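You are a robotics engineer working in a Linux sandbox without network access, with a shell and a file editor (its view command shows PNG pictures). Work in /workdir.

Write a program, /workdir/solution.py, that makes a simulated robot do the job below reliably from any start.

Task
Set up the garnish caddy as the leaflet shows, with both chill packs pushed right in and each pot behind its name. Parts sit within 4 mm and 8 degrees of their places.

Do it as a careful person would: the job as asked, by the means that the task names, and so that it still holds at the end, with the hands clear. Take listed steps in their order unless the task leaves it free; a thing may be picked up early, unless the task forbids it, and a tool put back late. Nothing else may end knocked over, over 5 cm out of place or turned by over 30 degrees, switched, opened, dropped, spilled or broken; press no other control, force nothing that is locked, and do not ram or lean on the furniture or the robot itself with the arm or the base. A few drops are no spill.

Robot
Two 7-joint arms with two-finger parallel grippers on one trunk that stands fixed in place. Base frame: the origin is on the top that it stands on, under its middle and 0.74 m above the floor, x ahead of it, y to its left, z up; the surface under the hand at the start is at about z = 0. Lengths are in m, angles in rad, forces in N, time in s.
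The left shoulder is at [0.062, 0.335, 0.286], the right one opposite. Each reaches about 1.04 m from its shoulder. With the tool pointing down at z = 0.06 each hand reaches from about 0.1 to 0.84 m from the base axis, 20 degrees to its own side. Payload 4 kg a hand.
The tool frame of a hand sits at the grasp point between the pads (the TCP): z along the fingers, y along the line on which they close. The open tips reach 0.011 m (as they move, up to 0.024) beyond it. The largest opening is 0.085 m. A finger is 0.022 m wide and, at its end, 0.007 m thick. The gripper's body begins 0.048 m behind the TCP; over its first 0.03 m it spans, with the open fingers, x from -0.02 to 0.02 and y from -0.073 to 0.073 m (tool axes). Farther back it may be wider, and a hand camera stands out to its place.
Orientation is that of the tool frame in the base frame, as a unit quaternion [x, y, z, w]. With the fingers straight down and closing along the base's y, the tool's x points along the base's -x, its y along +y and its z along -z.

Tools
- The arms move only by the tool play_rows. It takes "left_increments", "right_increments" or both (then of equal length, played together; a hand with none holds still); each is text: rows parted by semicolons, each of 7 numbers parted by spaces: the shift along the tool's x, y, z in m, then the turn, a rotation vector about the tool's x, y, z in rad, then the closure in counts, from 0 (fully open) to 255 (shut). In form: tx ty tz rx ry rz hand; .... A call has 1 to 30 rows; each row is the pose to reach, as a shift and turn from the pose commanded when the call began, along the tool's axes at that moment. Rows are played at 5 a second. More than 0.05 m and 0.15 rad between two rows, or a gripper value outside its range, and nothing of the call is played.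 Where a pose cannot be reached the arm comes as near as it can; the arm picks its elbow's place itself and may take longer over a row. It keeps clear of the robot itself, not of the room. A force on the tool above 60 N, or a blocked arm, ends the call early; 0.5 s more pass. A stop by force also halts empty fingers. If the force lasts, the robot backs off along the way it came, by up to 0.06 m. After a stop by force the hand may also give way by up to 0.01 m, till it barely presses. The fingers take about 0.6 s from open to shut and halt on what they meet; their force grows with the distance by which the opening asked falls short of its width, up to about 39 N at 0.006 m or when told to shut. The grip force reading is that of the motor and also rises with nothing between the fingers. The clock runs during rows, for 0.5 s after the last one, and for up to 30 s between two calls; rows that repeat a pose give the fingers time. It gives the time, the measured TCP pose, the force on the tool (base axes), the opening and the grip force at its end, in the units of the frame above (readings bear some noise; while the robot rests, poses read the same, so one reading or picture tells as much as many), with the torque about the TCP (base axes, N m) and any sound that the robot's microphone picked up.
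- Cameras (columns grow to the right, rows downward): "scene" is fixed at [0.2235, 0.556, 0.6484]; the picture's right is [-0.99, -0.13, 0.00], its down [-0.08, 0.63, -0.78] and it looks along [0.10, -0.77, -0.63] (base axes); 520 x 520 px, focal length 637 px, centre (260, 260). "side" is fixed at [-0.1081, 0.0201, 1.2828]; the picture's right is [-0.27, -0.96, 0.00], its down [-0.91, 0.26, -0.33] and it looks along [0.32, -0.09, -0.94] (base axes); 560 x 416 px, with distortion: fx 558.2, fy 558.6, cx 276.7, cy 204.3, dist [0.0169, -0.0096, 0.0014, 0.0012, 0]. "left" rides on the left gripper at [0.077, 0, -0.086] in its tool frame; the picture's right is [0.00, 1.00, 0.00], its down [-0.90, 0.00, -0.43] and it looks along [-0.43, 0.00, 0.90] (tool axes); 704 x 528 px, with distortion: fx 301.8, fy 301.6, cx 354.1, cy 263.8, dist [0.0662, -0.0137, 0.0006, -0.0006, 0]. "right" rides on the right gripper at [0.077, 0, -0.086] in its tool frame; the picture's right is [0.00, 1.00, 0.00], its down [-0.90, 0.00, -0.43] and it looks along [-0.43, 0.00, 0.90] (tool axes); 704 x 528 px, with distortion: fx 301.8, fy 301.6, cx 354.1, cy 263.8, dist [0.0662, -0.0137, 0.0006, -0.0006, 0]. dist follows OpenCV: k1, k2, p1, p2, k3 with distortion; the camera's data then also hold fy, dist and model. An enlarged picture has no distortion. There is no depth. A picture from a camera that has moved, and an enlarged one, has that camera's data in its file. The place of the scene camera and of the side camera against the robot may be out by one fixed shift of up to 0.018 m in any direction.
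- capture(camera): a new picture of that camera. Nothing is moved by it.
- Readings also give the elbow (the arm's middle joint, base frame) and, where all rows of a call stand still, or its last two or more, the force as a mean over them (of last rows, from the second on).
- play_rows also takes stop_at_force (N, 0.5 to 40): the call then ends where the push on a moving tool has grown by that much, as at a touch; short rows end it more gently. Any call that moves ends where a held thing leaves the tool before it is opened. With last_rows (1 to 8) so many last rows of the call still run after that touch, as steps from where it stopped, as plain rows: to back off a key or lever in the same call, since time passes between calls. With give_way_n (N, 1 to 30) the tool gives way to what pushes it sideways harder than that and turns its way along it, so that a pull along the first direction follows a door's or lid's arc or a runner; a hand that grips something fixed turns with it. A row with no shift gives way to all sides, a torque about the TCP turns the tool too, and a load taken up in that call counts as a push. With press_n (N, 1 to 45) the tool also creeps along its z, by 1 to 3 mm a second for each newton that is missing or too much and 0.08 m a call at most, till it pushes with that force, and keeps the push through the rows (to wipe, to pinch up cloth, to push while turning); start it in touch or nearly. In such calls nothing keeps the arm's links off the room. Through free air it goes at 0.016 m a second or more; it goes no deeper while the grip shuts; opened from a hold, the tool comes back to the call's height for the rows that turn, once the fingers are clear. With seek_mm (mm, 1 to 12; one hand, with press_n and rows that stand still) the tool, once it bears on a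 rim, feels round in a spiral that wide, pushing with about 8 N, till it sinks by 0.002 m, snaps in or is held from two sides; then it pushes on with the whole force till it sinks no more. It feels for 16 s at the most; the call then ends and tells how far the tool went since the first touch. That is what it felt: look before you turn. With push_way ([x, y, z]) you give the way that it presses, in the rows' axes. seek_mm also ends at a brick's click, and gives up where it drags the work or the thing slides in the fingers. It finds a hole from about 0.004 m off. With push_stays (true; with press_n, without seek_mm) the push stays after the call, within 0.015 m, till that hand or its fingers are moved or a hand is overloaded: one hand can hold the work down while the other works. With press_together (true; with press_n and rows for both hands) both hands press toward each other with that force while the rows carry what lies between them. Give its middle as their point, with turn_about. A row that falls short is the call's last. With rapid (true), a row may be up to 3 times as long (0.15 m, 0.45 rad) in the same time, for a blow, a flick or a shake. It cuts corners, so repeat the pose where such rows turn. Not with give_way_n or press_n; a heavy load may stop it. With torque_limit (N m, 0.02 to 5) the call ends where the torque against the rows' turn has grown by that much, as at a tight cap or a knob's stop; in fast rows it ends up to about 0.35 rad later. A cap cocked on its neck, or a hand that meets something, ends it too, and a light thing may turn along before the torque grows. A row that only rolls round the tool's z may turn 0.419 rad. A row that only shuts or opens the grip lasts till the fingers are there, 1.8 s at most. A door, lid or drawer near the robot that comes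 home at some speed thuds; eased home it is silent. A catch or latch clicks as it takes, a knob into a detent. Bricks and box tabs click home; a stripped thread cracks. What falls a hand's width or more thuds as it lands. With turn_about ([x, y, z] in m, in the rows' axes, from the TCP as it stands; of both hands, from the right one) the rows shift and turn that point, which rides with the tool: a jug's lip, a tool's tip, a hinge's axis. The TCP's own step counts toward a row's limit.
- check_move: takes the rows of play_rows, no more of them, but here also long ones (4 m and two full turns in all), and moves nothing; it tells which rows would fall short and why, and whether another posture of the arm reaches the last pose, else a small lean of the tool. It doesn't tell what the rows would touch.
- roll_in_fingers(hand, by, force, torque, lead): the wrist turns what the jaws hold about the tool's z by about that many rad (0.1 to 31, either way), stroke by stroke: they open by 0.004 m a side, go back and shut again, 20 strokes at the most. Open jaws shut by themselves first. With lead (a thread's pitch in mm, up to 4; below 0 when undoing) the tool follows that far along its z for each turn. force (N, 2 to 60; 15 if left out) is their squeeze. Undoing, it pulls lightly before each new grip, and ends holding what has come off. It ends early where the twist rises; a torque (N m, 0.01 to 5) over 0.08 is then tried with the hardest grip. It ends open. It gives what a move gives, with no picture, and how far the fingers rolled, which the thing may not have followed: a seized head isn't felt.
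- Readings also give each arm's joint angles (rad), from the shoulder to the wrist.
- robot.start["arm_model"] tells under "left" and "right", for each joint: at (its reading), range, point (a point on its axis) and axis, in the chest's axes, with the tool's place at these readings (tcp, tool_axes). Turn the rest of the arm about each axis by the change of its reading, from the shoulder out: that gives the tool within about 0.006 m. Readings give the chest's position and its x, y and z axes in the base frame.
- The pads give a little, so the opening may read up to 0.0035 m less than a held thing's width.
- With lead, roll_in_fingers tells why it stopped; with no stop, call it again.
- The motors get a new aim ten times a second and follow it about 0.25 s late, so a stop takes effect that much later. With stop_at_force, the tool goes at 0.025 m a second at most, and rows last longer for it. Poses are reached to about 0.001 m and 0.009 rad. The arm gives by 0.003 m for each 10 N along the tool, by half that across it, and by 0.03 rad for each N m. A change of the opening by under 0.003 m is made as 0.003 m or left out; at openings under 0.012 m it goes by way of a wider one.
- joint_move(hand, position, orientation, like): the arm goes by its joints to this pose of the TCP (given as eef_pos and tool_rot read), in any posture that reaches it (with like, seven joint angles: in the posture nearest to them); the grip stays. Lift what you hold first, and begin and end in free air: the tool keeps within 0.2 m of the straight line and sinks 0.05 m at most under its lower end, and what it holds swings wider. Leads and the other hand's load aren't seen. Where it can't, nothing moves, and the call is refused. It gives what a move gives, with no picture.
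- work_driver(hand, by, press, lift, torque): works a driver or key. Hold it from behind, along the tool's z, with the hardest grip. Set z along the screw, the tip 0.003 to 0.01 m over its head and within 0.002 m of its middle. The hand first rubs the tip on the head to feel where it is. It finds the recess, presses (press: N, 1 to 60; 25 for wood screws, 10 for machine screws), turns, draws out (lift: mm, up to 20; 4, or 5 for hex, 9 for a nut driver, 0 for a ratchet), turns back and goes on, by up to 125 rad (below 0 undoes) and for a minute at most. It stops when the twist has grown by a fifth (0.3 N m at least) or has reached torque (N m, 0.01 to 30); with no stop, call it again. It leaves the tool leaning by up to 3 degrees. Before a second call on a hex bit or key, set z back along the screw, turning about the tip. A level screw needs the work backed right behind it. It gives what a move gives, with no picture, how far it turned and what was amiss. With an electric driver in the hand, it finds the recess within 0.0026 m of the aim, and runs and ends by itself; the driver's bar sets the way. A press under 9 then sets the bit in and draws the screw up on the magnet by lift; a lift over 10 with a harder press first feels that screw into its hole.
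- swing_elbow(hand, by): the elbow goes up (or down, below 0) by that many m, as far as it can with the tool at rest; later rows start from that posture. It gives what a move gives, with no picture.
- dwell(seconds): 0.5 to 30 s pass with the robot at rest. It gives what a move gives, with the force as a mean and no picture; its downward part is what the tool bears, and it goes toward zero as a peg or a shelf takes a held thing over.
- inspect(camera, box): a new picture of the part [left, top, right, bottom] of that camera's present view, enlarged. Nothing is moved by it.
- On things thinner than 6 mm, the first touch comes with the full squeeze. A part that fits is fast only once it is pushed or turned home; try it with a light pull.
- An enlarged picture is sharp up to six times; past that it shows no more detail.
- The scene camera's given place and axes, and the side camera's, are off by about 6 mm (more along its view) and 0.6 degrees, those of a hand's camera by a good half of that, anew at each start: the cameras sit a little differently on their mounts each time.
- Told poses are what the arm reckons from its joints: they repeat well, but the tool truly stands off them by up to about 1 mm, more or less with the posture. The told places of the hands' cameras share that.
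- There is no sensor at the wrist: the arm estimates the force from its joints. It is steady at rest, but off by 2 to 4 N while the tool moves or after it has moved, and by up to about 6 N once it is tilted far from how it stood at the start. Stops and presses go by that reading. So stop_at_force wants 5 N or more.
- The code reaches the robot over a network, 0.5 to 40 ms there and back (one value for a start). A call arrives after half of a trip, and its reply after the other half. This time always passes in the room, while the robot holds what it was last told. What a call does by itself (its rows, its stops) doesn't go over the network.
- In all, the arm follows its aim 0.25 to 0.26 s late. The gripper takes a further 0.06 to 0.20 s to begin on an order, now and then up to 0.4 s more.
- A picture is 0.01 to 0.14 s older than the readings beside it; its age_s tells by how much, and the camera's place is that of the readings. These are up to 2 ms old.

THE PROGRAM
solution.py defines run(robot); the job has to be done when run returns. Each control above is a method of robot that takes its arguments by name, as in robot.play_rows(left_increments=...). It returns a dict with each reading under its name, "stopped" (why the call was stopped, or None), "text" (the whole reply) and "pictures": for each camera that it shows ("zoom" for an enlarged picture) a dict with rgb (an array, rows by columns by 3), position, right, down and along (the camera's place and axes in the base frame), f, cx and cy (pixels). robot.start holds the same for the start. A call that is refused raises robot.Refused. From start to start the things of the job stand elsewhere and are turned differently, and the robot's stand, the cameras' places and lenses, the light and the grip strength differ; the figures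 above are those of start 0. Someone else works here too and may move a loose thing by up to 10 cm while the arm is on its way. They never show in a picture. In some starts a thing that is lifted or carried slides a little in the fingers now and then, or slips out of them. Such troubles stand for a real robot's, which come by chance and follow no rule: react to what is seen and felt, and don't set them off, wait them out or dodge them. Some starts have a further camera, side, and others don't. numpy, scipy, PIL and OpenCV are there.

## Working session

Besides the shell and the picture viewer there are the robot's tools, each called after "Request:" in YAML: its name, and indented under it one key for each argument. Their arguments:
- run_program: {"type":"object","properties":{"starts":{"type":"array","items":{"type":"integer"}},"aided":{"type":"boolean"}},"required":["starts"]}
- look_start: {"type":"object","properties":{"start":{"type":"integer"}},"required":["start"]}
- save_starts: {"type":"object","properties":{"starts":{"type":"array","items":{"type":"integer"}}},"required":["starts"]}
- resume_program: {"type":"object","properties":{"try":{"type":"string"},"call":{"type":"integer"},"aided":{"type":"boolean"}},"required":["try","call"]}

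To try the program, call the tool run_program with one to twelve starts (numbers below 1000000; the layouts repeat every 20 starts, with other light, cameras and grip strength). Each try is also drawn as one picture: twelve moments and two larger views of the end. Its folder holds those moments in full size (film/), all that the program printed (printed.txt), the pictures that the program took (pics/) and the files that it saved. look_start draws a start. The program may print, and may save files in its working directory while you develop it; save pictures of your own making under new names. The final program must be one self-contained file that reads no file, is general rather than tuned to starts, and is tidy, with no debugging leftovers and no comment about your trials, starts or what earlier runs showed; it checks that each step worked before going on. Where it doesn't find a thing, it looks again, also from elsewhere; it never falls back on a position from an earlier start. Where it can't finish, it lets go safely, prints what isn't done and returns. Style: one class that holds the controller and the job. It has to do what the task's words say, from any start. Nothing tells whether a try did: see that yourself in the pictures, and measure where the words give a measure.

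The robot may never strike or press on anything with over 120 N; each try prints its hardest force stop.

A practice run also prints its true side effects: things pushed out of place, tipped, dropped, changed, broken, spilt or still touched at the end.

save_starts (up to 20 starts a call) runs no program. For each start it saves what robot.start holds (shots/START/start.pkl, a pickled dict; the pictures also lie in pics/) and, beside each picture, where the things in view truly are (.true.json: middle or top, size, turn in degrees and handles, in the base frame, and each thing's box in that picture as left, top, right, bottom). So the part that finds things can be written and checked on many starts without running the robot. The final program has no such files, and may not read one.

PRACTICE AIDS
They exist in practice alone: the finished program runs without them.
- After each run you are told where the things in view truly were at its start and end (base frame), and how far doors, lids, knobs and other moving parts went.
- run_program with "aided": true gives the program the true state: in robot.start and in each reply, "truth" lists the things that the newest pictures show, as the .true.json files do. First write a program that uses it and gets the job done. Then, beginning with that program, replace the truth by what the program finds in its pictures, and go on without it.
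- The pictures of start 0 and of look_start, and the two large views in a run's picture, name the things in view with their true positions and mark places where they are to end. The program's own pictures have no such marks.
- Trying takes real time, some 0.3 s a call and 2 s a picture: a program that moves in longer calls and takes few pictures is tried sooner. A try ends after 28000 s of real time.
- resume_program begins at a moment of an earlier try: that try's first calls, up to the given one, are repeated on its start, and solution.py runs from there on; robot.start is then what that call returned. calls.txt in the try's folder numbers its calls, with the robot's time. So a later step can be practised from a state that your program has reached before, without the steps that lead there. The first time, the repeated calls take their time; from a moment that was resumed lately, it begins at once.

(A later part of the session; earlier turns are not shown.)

```bash
cd /workdir && cp solution.py /tmp/sol_before.py && ./mk.sh final && cmp solution.py /tmp/sol_before.py; wc -l solution.py; ls runs | tail -15; cat mk.sh
```

```text
1887 ../solution.py
1887 solution.py
018_start222
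018_start224
018_start226
028_start210
028_start300
028_start323
028_start350
028_start370
028_start379
028_start382
028_start402
028_start404
028_start407
028_start416
028_start438
#!/bin/bash
cd /workdir/src; if [ "$1" = final ]; then cat a_head.py b_job.py > ../solution.py; else cat a_head.py b_job.py c_dev.py $1 > ../solution.py; fi
python3 -m py_compile ../solution.py && wc -l ../solution.py
```

```bash
cd /workdir && sed -n 1,620p solution.py
```

```text
"""Set up the garnish caddy as its leaflet shows.

Lengths are in mm and angles in degrees, except where they pass to or from the robot. A pose is
a 4x4 matrix in the base frame. A thing's own frame sits at the middle of its underside; the
caddy's x runs toward its ring and its y toward its back.
"""
import contextlib
import functools
import itertools
from types import SimpleNamespace as Record

import cv2
import numpy as np
from numpy.linalg import inv, norm
from scipy.ndimage import gaussian_filter, maximum_filter
from scipy.optimize import least_squares
from scipy.spatial.distance import cdist
from scipy.spatial.transform import Rotation

HANDS = ('left', 'right')
OTHER_HAND = dict(zip(HANDS, HANDS[::-1]))
BOARD_TOP = 12.0
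WALL = -480.0  # the y beyond which no part of an arm may go
UP = np.array([0.0, 0.0, 1.0])


# ---------------------------------------------------------------- geometry

def frame(x=0.0, y=0.0, z=0.0, yaw=0.0, pitch=0.0, roll=0.0):
    pose = np.eye(4)
    pose[:3, :3] = Rotation.from_euler('ZYX', [yaw, pitch, roll], degrees=True).as_matrix()
    pose[:3, 3] = x, y, z
    return pose


def apply(pose, points):
    return np.asarray(points) @ pose[:3, :3].T + pose[:3, 3]


def shifted(pose, shift):
    pose = pose.copy()
    pose[:3, 3] += shift
    return pose


def turned(pose, turn):
    """The pose turned about its own origin by a rotation vector in base axes."""
    pose = pose.copy()
    pose[:3, :3] = Rotation.from_rotvec(turn, degrees=True).as_matrix() @ pose[:3, :3]
    return pose


def difference(pose, origin):
    """Shift and rotation vector, in base axes, that take origin to pose."""
    turn = Rotation.from_matrix(pose[:3, :3] @ origin[:3, :3].T).as_rotvec(degrees=True)
    return pose[:3, 3] - origin[:3, 3], turn


def is_near(pose, other, distance, angle):
    shift, turn = difference(pose, other)
    return norm(shift) < distance and norm(turn) < angle


def levelled(pose, pivot):
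    """The pose tipped about a point of its own till the steepest of its axes is vertical."""
    axis = pose[:3, np.abs(pose[2, :3]).argmax()]
    way = np.cross(axis * np.sign(axis[2]), UP)
    level = turned(pose, unit(way) * np.degrees(np.arcsin(norm(way))))
    return shifted(level, apply(pose, pivot) - apply(level, pivot))


def spin_of(pose, origin):
    """The part about the vertical of the turn that takes origin to pose."""
    quaternion = Rotation.from_matrix(pose[:3, :3] @ origin[:3, :3].T).as_quat()
    return wrap(2 * np.degrees(np.arctan2(quaternion[2], quaternion[3])))


def unit(vectors):
    return vectors / np.maximum(norm(vectors, axis=-1, keepdims=True), 1e-9)


def dot(a, b):
    return (a * b).sum(-1)


def wrap(angle):
    return (angle + 180) % 360 - 180


def yaw_of(pose):
    return np.degrees(np.arctan2(pose[1, 0], pose[0, 0]))


def tilt_of(pose):
    return np.degrees(np.arccos(np.clip(pose[2, 2], -1, 1)))


def grid(*axes):
    return np.stack(np.meshgrid(*axes, indexing='ij'), -1).reshape(-1, len(axes)).astype(float)


def box(half_x, half_y, bottom, top, x=0.0, y=0.0):
    return [[x - half_x, y - half_y, bottom], [x + half_x, y + half_y, top]]


def walls(half_x, half_y, thick, bottom, top):
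    return [wall for side in (-1, 1) for wall in (
        box(half_x, thick / 2, bottom, top, y=side * (half_y - thick / 2)),
        box(thick / 2, half_y, bottom, top, x=side * (half_x - thick / 2)))]


def skin(boxes, spacing=6.0):
    """Points that cover the surfaces of boxes."""
    points = []
    for low, high in np.asarray(boxes, float):
        full = grid(*(np.linspace(a, b, int((b - a) / spacing) + 2) for a, b in zip(low, high)))
        points.append(full[((full == low) | (full == high)).any(1)])
    return np.vstack(points)


def gap_to(points, pose, boxes):
    """Distance of each point from the nearest of the boxes at pose, below 0 inside one."""
    local = apply(inv(pose), points)[..., None, :]
    excess = np.maximum(boxes[:, 0] - local, local - boxes[:, 1])
    return (norm(np.maximum(excess, 0), axis=-1) + np.minimum(excess.max(-1), 0)).min(-1)


def least_gap(points, solids):
    """Distance of each point from the table and the nearest of the solids (pose, boxes)."""
    return np.min([gap_to(points, *solid) for solid in solids] + [points[..., 2]], axis=0)


def shaded(points, eye, pose, boxes):
    """Which points the boxes at pose hide from the eye."""
    back = inv(pose)
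    local = apply(back, points)
    ray = unit(apply(back, eye) - local)[:, None] + 1e-9
    near = (boxes[:, 0] + 0.3 - local[:, None]) / ray
    far = (boxes[:, 1] - 0.3 - local[:, None]) / ray
    enter, leave = np.minimum(near, far).max(-1), np.maximum(near, far).min(-1)
    return (leave > np.maximum(enter, 1.0)).any(1)


# ---------------------------------------------------------------- the arms and grippers

DOWN = np.diag([-1.0, 1.0, -1.0, 1.0])
SPARE = 8.0  # how much wider than a thing the fingers open round it
MOST_LEAN = 63.0


def tip_reach(opening):
    """How far the fingertips stand beyond the TCP."""
    return 24 - 57.15 + np.sqrt(57.15 ** 2 - (opening / 2 - 5.8) ** 2)


def finger_boxes(opening):
    tip, inner = tip_reach(opening), opening / 2
    boxes = [box(20, 73, -78, -48)]
    for side in (-1, 1):
        boxes += [box(11, 3.7, tip - 38, tip, y=side * (inner + 3.7)),
                  box(11, 5, tip - 24, tip - 8, y=side * (inner + 7)),
                  box(13.5, 7.5, tip - 70, tip - 24, y=side * (inner + 8.5)),
                  box(15, 9, tip - 72, tip - 43, y=side * (inner + 22))]
    return np.array(boxes)


WRIST_BOXES = np.array([box(45, 60, -220, -78), box(48, 48, -350, -220),
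                        box(25, 45, -130, -76, x=66), box(8, 45, -130, -92, x=94)], float)
WRIST_CORNERS = skin(WRIST_BOXES, 999)


@functools.cache
def hand_skin(opening):
    return np.vstack([skin(finger_boxes(opening), 5), skin(WRIST_BOXES, 20)])


@functools.cache
def hand_corners(width):
    """The corners of a hand that is shut on a width, and of one that is opened from it."""
    return skin([*finger_boxes(width), *finger_boxes(width + SPARE), *WRIST_BOXES], 999)


def pinch(width, half_x, half_z, **place):
    """Two opposite faces: their distance, and the plane between them, with y across it."""
    return Record(width=width, place=frame(**place), half=np.array([half_x, 0, half_z]))


def pinching_tools(shape, pose, floor):
    """Tool poses that take a thing by two faces from above, the fingertips at most touching the
    floor or what the thing lies on. Those of one family differ by no more than a shift."""
    surface = apply(pose, shape.skin)
    for faces, angle in itertools.product(shape.pinches, range(0, 360, 15)):
        plane = pose @ faces.place
        if abs(plane[2, 1]) > 0.7 or tilt_of(plane @ frame(pitch=angle) @ DOWN) > MOST_LEAN:
            continue
        tip, upward = tip_reach(faces.width), UP - plane[2, 1] * plane[:3, 1]
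        dense = grid(np.linspace(-1, 1, 15), [0], np.linspace(-1, 1, 61)) * faces.half
        anchors = grid(np.linspace(-1, 1, 5), [0], np.linspace(-1, 1, 5))
        anchors = np.unique(anchors * np.maximum(faces.half - 6, 0), axis=0)
        for anchor, depth, yaw in itertools.product(anchors, (4, 10), (0, 180)):
            tool = plane @ frame(*anchor, pitch=angle) @ frame(z=depth - tip, yaw=yaw)
            corners = apply(tool, hand_corners(faces.width))
            sunk = max(surface[:, 2].min() - corners[:, 2].min(),
                       -least_gap(corners, [floor]).min())
            tool = shifted(tool, upward / upward[2] * max(0, sunk))
            x, _, z = apply(inv(tool) @ plane, dense).T
            touched = (np.abs(x) < 11) & (z < tip) & (z > tip - 35)
            area = 4 * faces.half[0] * faces.half[2] * touched.mean()
            gap = gap_to(surface, tool, finger_boxes(faces.width + SPARE)).min()
            if area > 4 and gap > 2:
                lever = apply(plane, dense[touched].mean(0)) - apply(pose, shape.patch[:3])
                yield Record(tool=tool, grip=inv(tool) @ pose, width=faces.width,
                             family=(id(faces), angle, yaw), room=None, scrapes=sunk > -0.5,
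                             cost=400 / np.sqrt(min(area, 200)) + norm(lever))


def grip(width, tip_height, yaw=0.0, y=0.0, play=0.3):
    """How a thing is taken: its width between the pads, the tool's pose in its frame, and how far
    it may be turned in the pads, which square up what has flat sides."""
    return {'width': width, 'play': play,
            'grip': frame(0, y, tip_height + tip_reach(width), yaw) @ DOWN}


def pose_from(position, axes):
    pose = np.eye(4)
    pose[:3, :3] = Rotation.from_matrix(axes).as_matrix()
    pose[:3, 3] = np.asarray(position) * 1000
    return pose


def arm_from(start, hand):
    model = start['arm_model'][hand]
    chest = pose_from(start['chest position'], np.transpose(start['chest axes']))
    points = apply(chest, np.array(model['point']) * 1000)
    return Record(at=np.array(model['at']), limits=np.array(model['range']), points=points,
                  axes=unit(np.array(model['axis']) @ chest[:3, :3].T), shoulder=points[1],
                  tool=chest @ pose_from(model['tcp'], np.transpose(model['tool_axes'])),
                  side=1 if hand == 'right' else -1)


def arm_at(arm, joints):
    """The tool's pose at these joint angles (rad), and the joints' places and axes."""
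    moved, points, axes = np.eye(4), [], []
    for point, axis, angle in zip(arm.points, arm.axes, joints - arm.at):
        points.append(apply(moved, point))
        axes.append(moved[:3, :3] @ axis)
        link = np.eye(4)
        link[:3, :3] = cv2.Rodrigues(axis * angle)[0]
        link[:3, 3] = point - link[:3, :3] @ point
        moved = moved @ link
    return moved @ arm.tool, np.array(points), np.array(axes)


def links(arm, joints):
    """Points along the middle of an arm, and in its camera and knuckles."""
    tool, points, _ = arm_at(arm, joints)
    return np.vstack([*np.linspace(points, np.vstack([points[1:], tool[:3, 3]]), 6),
                      apply(tool, [[65, 0, -100], [0, 30, -55], [0, -30, -55]])])


def wrist_from_shoulder(arm, tool):
    return apply(tool, [0, 0, -310]) - arm.shoulder


def heading(arm, tool):
    x, y, _ = wrist_from_shoulder(arm, tool)
    return np.degrees(np.arctan2(y, x))


def is_steep(tool):
    return tilt_of(tool @ DOWN) < 20


def solve_joints(arm, tool, swivel):
    """Joint angles (rad) that reach a pose with the third one given and with a margin, or None."""
    way = heading(arm, tool)
    roll = wrap(180 + arm.side * (spin_of(tool, DOWN) - way))
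    joints = np.radians([arm.side * way, 17, swivel, 97, 0, 63, roll])
    free = [0, 1, 3, 4, 5, 6]
    for _ in range(30):
        pose, points, axes = arm_at(arm, joints)
        shift, turn = difference(tool, pose)
        error = np.r_[shift / 1000, np.radians(turn)]
        if np.abs(error).max() < 1e-3:
            joints[6] = np.radians(wrap(np.degrees(joints[6])))
            inside = (joints > arm.limits[:, 0] + 0.03) & (joints < arm.limits[:, 1] - 0.03)
            steady = abs(joints[6]) < 2.75 and (joints[5] > 0.4 or tilt_of(tool @ DOWN) < 10)
            return joints if inside.all() and steady and points[:, 1].min() > WALL + 70 else None
        slopes = np.c_[np.cross(axes, pose[:3, 3] - points) / 1000, axes][free].T
        change = slopes.T @ np.linalg.solve(slopes @ slopes.T + 1e-5 * np.eye(6), error)
        joints[free] += change * min(1, 0.4 / np.abs(change).max())
    return None


def postures(arm, *tools):
    """Like joint angles for each of the poses, with the elbow straight up, where it stays clear of
    the room, or for a leaning tool as near to that as may be; empty if there are none."""
    if all(252 < norm(wrist_from_shoulder(arm, tool)) < 722 for tool in tools):
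        for swivel in [0] if is_steep(tools[0]) else [0, 30, -30, 60, -60]:
            found = [solve_joints(arm, tool, swivel) for tool in tools]
            if all(joints is not None for joints in found) and np.ptp(found, axis=0).max() < 1:
                return found
    return []


def path_of(arm, roll, start, end, pace):
    """Tool poses at most pace apart, from where the last joint stands at roll (rad); the wrist
    turns the way in which it has room."""
    spin = spin_of(end, start)
    far = abs(spin) > 15 or norm((end - start)[:2, 3]) > 80
    for joints in postures(arm, end) if far else []:
        wanted = (arm.side * np.degrees(joints[6] - roll)
                  + wrap(heading(arm, end) - heading(arm, start)))
        spin += 360 * round((wanted - spin) / 360)
    shift, lean = difference(end, turned(start, spin * UP))
    count = max(1, int(np.ceil(max(norm(shift) / pace, (abs(spin) + norm(lean)) / 7))))
    return [shifted(turned(turned(start, part * spin * UP), part * lean), part * shift)
            for part in np.arange(1, count + 1) / count]


# ---------------------------------------------------------------- what the things look like
# An edge sample holds six vectors: its place; the edge's direction; the normals of the two faces
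# that meet there; the mix of R, G and B that drops by about 1 across it; and three traits: that
# it shows whenever its first face does (else only in the outline), the radius by which it is
# rounded off, and that it mirrors things and so may be any change of colour.

def rounded(half_x, half_y, radius=0.0, x=0.0, y=0.0, steps=4):
    """Corners of a rounded rectangle, counter-clockwise."""
    corners = []
    for quarter, (sx, sy) in enumerate([(1, 1), (-1, 1), (-1, -1), (1, -1)]):
        for angle in np.radians(90 * quarter + np.linspace(0, 90, steps + 1)):
            corners.append([x + sx * (half_x - radius) + radius * np.cos(angle),
                            y + sy * (half_y - radius) + radius * np.sin(angle)])
    corners = np.array(corners)
    return corners[norm(corners - np.roll(corners, 1, 0), axis=1) > 1e-6]


def circle(radius, x=0.0):
    return rounded(radius, radius, radius, x, steps=8)


def edge(start, end, first, second, mix, spacing, traits=(0, 0, 0), least=1):
    start, end = np.asarray(start, float), np.asarray(end, float)
    count = max(least, round(norm(end - start) / spacing))
    return [[start + (k + 0.5) / count * (end - start), unit(end - start), first, second, mix,
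             traits] for k in range(count)]


def sides_of(corners, height):
    corners = np.c_[corners, np.full(len(corners), height)]
    ends = np.roll(corners, -1, 0)
    return zip(corners, ends, unit(np.cross(ends - corners, UP)))


def outline(corners, bottom, top, mix, spacing=3.0, bevels=(0, 0)):
    """Edges of an upright prism, with the radii of those on top and, if given, underneath."""
    sides, rise, samples = list(sides_of(corners, top)), UP * (top - bottom), []
    for (start, end, out), (_, _, before) in zip(sides, sides[-1:] + sides):
        samples += edge(start - rise, start, before, out, mix, spacing)
        for drop, normal, bevel in zip((0, rise), (UP, -UP), bevels):
            samples += edge(start - drop, end - drop, normal, out, mix, spacing, (0, bevel, 0))
    return samples


def face(corners, height, mix, spacing=3.0, least=1, hole=False):
    """Edges of a level face that is brighter than what is seen around it."""
    return [sample for start, end, out in sides_of(corners, height) for sample in
            edge(start, end, UP, -out if hole else out, mix, spacing, (1, 0, 0), least)]


def shape(edges, boxes, tint, patch, **more):
    """tint: ranges of hue, saturation and value; patch: middle and radius of what is so tinted;
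    turns, stands: the turns about the vertical, and the others, that leave the thing the same;
    lies: its poses on a side; mouth: half the width and the height of an open top; in_hand,
    fallen: the shape with other edges, for when it is held or lies any way up."""
    boxes = np.array(boxes, float)
    low, high = boxes[:, 0].min(0), boxes[:, 1].max(0)
    return Record(**{'edges': np.array(edges, float), 'boxes': boxes, 'skin': skin(boxes),
                     'middle': (low + high) / 2, 'half': (high - low) / 2,
                     'radius': norm(high - low) / 2, 'tint': tint, 'patch': np.array(patch, float),
                     'opaque': True, 'turns': [frame()], 'stands': [frame()], 'lies': [],
                     'pinches': [], 'mouth': None, 'in_hand': None, 'fallen': None, **more})


def on_sides(height, turns):
    return {'turns': turns, 'lies': [frame(-25, 0, height, pitch=90) @ turn for turn in turns]}


def with_edges(shape, edges):
    return Record(**{**vars(shape), 'edges': np.array(edges, float)})


METAL = np.array([0.0, 0.2, 0.8]) / 90
DARK = np.array([0.0, -0.5, -0.5]) / 50
SLOTS = (-53.6, 0.0, 53.6)
CELLS = (-80.4, -26.8, 26.8, 80.4)
BAYS = (-54.5, 54.5)
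RING = 140.0
LINER_TOP = 55.5


def caddy_shape():
    edges = outline(rounded(113.7, 33.5), 6, 50, DARK, 6, [0])
    ends = [-109.7] + [slot + side * 2.1 for slot in SLOTS for side in (-1, 1)] + [109.7]
    for side in (-1, 1):
        strips = [rounded((b - a) / 2, 1.73, 0, (a + b) / 2, side * 27.32)
                  for a, b in zip(ends[::2], ends[1::2])]
        for strip in strips + [rounded(1.9, 24.5, 0, side * 107.75)]:
            edges += face(strip, LINER_TOP, METAL, 5, least=2)
    edges += face(circle(19, RING), 24, METAL) + face(circle(16.4, RING), 24, METAL, hole=True)
    boxes = ([box(113.7, 33.5, 0, 28), box(18, 18, 0, 23, RING)]
             + walls(113.7, 33.5, 4.1, 28, 50) + walls(109.7, 29.05, 3.5, 28, LINER_TOP))
    return shape(edges, boxes, ((-40, 40), (0.12, 0.7), (15, 95)), (0, 0, 35, 90))


def pack_shape():
    mix = np.array([-1.0, 0.3, 0.7]) / 95
    edges = outline(rounded(49.5, 31, 6, y=12), 0, 16, mix, 3, (1.2, 1.2))
    edges = [sample for sample in edges if abs(sample[0][0]) > 13 or sample[0][1] > 0]
    edges += [sample for sample in outline(rounded(12, 12, y=-31), 0, 16, mix, 2, (1.2, 1.2))
              if sample[0][1] < -20]
    return shape(edges, [box(49.5, 31, 0, 16, y=12), box(12, 12, 0, 16, y=-31)],
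                 ((145, 240), (0.24, 1), (70, 400)), (0, 9, 12, 40),
                 pinches=[pinch(24, 12, 8, y=-31, z=8, yaw=90), pinch(62, 43, 8, y=12, z=8)],
                 **grip(24, 2, yaw=-90, y=-35))


def pot_shape(mix, *tint):
    return shape(outline(rounded(24, 24, 4.5), 0, 50, mix, 3, (0.8, 1.5)),
                 [box(24, 24, 0, 50)], tint, (0, 0, 25, 27),
                 pinches=[pinch(48, 19.5, 25, z=25), pinch(48, 19.5, 25, z=25, yaw=90),
                          pinch(50, 22, 22, z=25, roll=90)], mouth=(17, 48),
                 **on_sides(24, [frame(yaw=a) for a in (0, 90, 180, 270)]), **grip(48, 32))


def cup_shape():
    mix = np.array([1.0, 0.0, -1.0]) / 65
    tube = outline(circle(14.75), 0, 46, mix, 3, (0, 0.6))
    edges = [sample for sample in tube if sample[0][2] < 46] + face(circle(14.9), 46, mix)
    edges += face(circle(13.6), 46, np.array([0.4, 0.6, 0.0]) / 70, hole=True)
    cup = shape(edges, [box(14.7, 14.7, 0, 68)], ((2, 28), (0.5, 1), (35, 260)), (0, 0, 23, 18),
                skin=np.array([[x, y, z] for x, y in circle(14.7) for z in range(0, 69, 4)]),
                pinches=[pinch(29.3, 2, 23, z=23, yaw=a) for a in range(0, 180, 15)], mouth=(8, 46),
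                **on_sides(14.7, [frame(yaw=a) for a in range(0, 360, 15)]), **grip(29.3, 22))
    cup.fallen = with_edges(cup, tube)
    return cup


def divider_shape():
    """Between the fingers its top mirrors the dark hand, and little but its corners shows."""
    corners, mix = [], np.ones(3) / 55
    for side in (-1, 1):
        out, y = np.array([0, side, 0]), side * 28.85
        corners += edge([-0.6, y, 44], [0.6, y, 44], out, UP, -METAL, 0.2, (1, 0, 0))
        corners += edge([-0.9, y, 44], [0.9, y, 44], UP, out, mix, 0.3, (0, 0.4, 1))
        corners += edge([-0.6, y, 0], [0.6, y, 0], out, -UP, mix, 0.25, (1, 0.7, 1))
        for x in (-1.3, 1.3):
            corners += edge([x, y, 20], [x, y, 44], out, [np.sign(x), 0, 0], mix, 8, (1, 0, 1))
    divider = shape(face(rounded(1.3, 29), 44, METAL, 2, least=3), [box(1.3, 29, 0, 44)],
                    ((-40, 320), (0, 0.3), (110, 400)), (0, 0, 22, 24),
                    pinches=[pinch(2.6, 29, 22, z=22, yaw=90), pinch(58, 1.3, 22, z=22),
                             pinch(44, 1.3, 29, z=22, roll=90)],
                    stands=[frame(), frame(z=44, roll=180)],
                    **on_sides(1.3, [frame(), frame(yaw=180)]), **grip(2.6, 24, yaw=90))
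    divider.in_hand = with_edges(divider, corners)
    plate = []
    for start, end, out in sides_of(rounded(29, 22, y=22), 0):
        start, end, out = (vector[[2, 0, 1]] for vector in (start, end, out))
        for side in np.array([[-1.0, 0, 0], [1.0, 0, 0]]):
            ends = start + 1.3 * side, end + 1.3 * side
            plate += edge(*ends, out, side, mix / 2, 4, (0, 0.3, 1))
            plate += edge(*ends, out, side, mix / 2, 4, (1, 0, 1))
    divider.fallen = with_edges(divider, plate)
    return divider


def hood_shape():
    edges = face(rounded(113.5, 33), 38, np.array([-0.2, 0.8, 0.2]) / 25, 4)
    edges += outline(circle(10.6), 38, 58, np.array([0.7, 0.3, -1.0]) / 90, 5, [0])
    boxes = walls(113.5, 33, 3, 0, 38) + [box(113.5, 33, 35, 38), box(10.5, 10.5, 38, 59)]
    return shape(edges, boxes, ((25, 58), (0.5, 1), (50, 400)), (0, 0, 55, 11), opaque=False,
                 pinches=[pinch(22, 4, 9, z=50, yaw=a) for a in (0, 90)],
                 turns=[frame(), frame(yaw=180)], **grip(22, 42, yaw=90, play=4))


def block_shape():
    ridges = [box(40, half, 5, 20, y=side * y) for side in (-1, 1)
              for half, y in ((15.4, 17.5), (6.45, 43.55))]
    return shape(outline(rounded(40, 50), 0, 20, np.array([1.0, 0.0, -1.0]) / 70),
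                 [box(40, 50, 0, 5)] + ridges, ((18, 45), (0.25, 0.62), (80, 260)), (0, 0, 15, 45),
                 turns=[frame(), frame(yaw=180)])


def board_shape():
    return shape(face(rounded(290, 160), 0, np.array([-1.0, 0.0, 1.0]) / 70, 10),
                 [box(290, 160, -99, 0)], ((-40, 320), (0, 0.25), (35, 280)), (0, 0, 0, 200))


SHAPES = {
    'caddy': caddy_shape(), 'chill pack': pack_shape(), 'divider': divider_shape(),
    'cherry pot': pot_shape(np.array([1.0, -1.0, 0.0]) / 90, (-20, 6), (0.42, 1), (45, 300)),
    'olive pot': pot_shape(np.array([-0.6, 1.0, -0.4]) / 50, (60, 150), (0.35, 1), (35, 260)),
    'lemon pot': pot_shape(np.array([0.3, 0.7, -1.0]) / 130, (38, 62), (0.45, 1), (100, 400)),
    'onion pot': pot_shape(np.array([0.2, 0.3, 0.5]) / 70, (-40, 320), (0, 0.25), (130, 400)),
    'pick cup': cup_shape(), 'hood': hood_shape(), 'block': block_shape(), 'board': board_shape()}


# ---------------------------------------------------------------- pictures
# A view holds a picture, balanced so that the board reads (100, 100, 100), with its camera.

# How far a fit may shift a thing along, and turn it about, the three axes.
ON_TOP = np.array([20, 20, 0.4, 0.03, 0.03, 20])
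IN_SLOT = np.array([0.6, 10, 0.4, 0.03, 0.03, 0.6])
FREE = np.array([20, 20, 10, 1, 1, 10])
LOOSE = np.full(6, 20.0)
FIXED = np.full(6, 0.01)
OPEN = 0.11  # the least openness of a pot's or cup's mouth


def project(view, points):
    """Pixel places of points; far outside the picture where the camera can't see them."""
    local = apply(inv(view.camera), points)
    depth = np.maximum(local[..., 2], 1e-3)
    x, y = local[..., 0] / depth, local[..., 1] / depth
    square = x * x + y * y
    k1, k2, p1, p2 = view.dist[:4]
    gain = 1 + k1 * square + k2 * square ** 2
    pixels = np.stack([x * gain + 2 * p1 * x * y + p2 * (square + 2 * x * x),
                       y * gain + 2 * p2 * x * y + p1 * (square + 2 * y * y)], -1)
    return np.where(square[..., None] < 2.6, pixels * view.focus + view.centre, -1e3)


def colours(view, points):
    """Colours seen at points, NaN outside the picture."""
    pixels = project(view, points).astype(np.float32)
    if not pixels.size:
        return np.zeros(pixels.shape[:-1] + (3,), np.float32)
    rows = pixels.reshape(-1, pixels.shape[-2], 2)
    found = cv2.remap(view.rgb, rows, None, cv2.INTER_LINEAR, borderValue=(np.nan,) * 3)
    return found.reshape(pixels.shape[:-1] + (3,))


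def tinted(rgb, tint):
    hsv = cv2.cvtColor(np.nan_to_num(rgb).reshape(1, -1, 3), cv2.COLOR_RGB2HSV).reshape(rgb.shape)
    hsv[..., 0] = (hsv[..., 0] + 40) % 360 - 40
    low, high = np.array(tint).T
    return ((hsv >= low) & (hsv <= high)).all(-1)


def in_sight(view, points, blockers):
    """Which points are in the picture and behind none of the blockers (pose, boxes)."""
    pixels = project(view, points)
    seen = ((pixels > 2) & (pixels < np.array(view.rgb.shape[1::-1]) - 3)).all(-1)
    for pose, boxes in [(view.tool, finger_boxes(view.opening))] + blockers:
        seen[seen] = ~shaded(points[seen], view.camera[:3, 3], pose, boxes)
    return seen


def edges_seen(view, shape, pose, blockers):
    """Places, outward directions and colour mixes of the edge samples that should show, and
    their share of those that face the camera."""
    points = apply(pose, shape.edges[:, 0])
    along, first, second = (shape.edges[:, k] @ pose[:3, :3].T for k in (1, 2, 3))
    always, bevel, mirror = shape.edges[:, 5].T[..., None]
    ray = unit(view.camera[:3, 3] - points)
    facing = np.where(always[:, 0], dot(first, ray) > 0.15,
                      (dot(first, ray) > 0) != (dot(second, ray) > 0))
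    facing &= norm(np.cross(along, ray), axis=1) > 0.25
    outward = unit(np.cross(along, ray))
    outward *= np.sign(dot(outward, second + first * (1 - always)))[:, None]
    points += bevel * (outward - first - second)
    seen = facing.copy()
    own = [(pose, shape.boxes)] if shape is SHAPES['caddy'] else []
    seen[facing] = in_sight(view, points[facing], blockers + own)
    mixes = np.c_[shape.edges[:, 4], mirror]
    return points[seen], outward[seen], mixes[seen], seen.sum() / max(facing.sum(), 1)


def contrast(change, mixes):
    """How strongly changes of colour, from outside to inside, speak for edges."""
    weighted = np.nan_to_num(change) * mixes[..., :3]
    return np.where(mixes[..., 3], np.abs(weighted).sum(-1), weighted.sum(-1))


def match(view, points, outward, mixes, reach):
    """For each edge sample: how far out the edge is seen, its strength, and a pixel's size."""
    pixel = norm(points - view.camera[:3, 3], axis=1) / view.focus[0]
    step = np.maximum(reach / 10, 0.55 * pixel)
    places = np.arange(-15, 16)
    line = points[:, None] + (step[:, None] * places)[..., None] * outward[:, None]
    taps = np.arange(-4, 5)
    kernel = -taps * np.exp(-0.5 * (taps / 1.4) ** 2)
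    windows = np.lib.stride_tricks.sliding_window_view(colours(view, line), len(taps), axis=1)
    drop = contrast(windows @ kernel / kernel[:4].sum(), mixes[:, None])
    before, here, after = drop[:, :-2], drop[:, 1:-1], drop[:, 2:]
    offsets = step[:, None] * places[5:-5]
    nearness = np.exp(-(offsets / np.maximum(reach, 2 * pixel)[:, None]) ** 2)
    merit = np.sqrt(np.clip(here, 0, 1.5)) * nearness * ((here >= before) & (here > after))
    best = np.arange(len(points)), merit.argmax(1)
    bend = np.minimum(before[best] - 2 * here[best] + after[best], -1e-6)
    between = np.clip(0.5 * (before[best] - after[best]) / bend, -1, 1)
    return offsets[best] + between * step, here[best] * (merit[best] > 0), pixel


def fit(views, shape, pose, blockers, spread, reach=6.0, axes=np.eye(3), prior=None):
    """Fit a pose to the edges in views. spread is how far it may be expected to shift along and
    turn about the axes. Gives the pose, the share of the edges in sight that were found
    (support), and the share that was in sight."""
    prior = pose if prior is None else prior
    stiffness = np.diag(1 / np.square(spread))
    reaches = [max(reach * 0.7 ** k, 0.9) for k in range(int(np.log(reach / 0.9) / 0.357) + 4)]
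    for reach in reaches:
        slopes, offsets, weights, found, shares = [], [], [], [], []
        middle = apply(pose, shape.middle)
        for view in views:
            points, outward, mixes, share = edges_seen(view, shape, pose, blockers)
            offset, strength, pixel = match(view, points, outward, mixes, reach)
            slopes.append(np.c_[outward @ axes,
                                np.radians(np.cross(points - middle, outward)) @ axes])
            offsets.append(offset)
```

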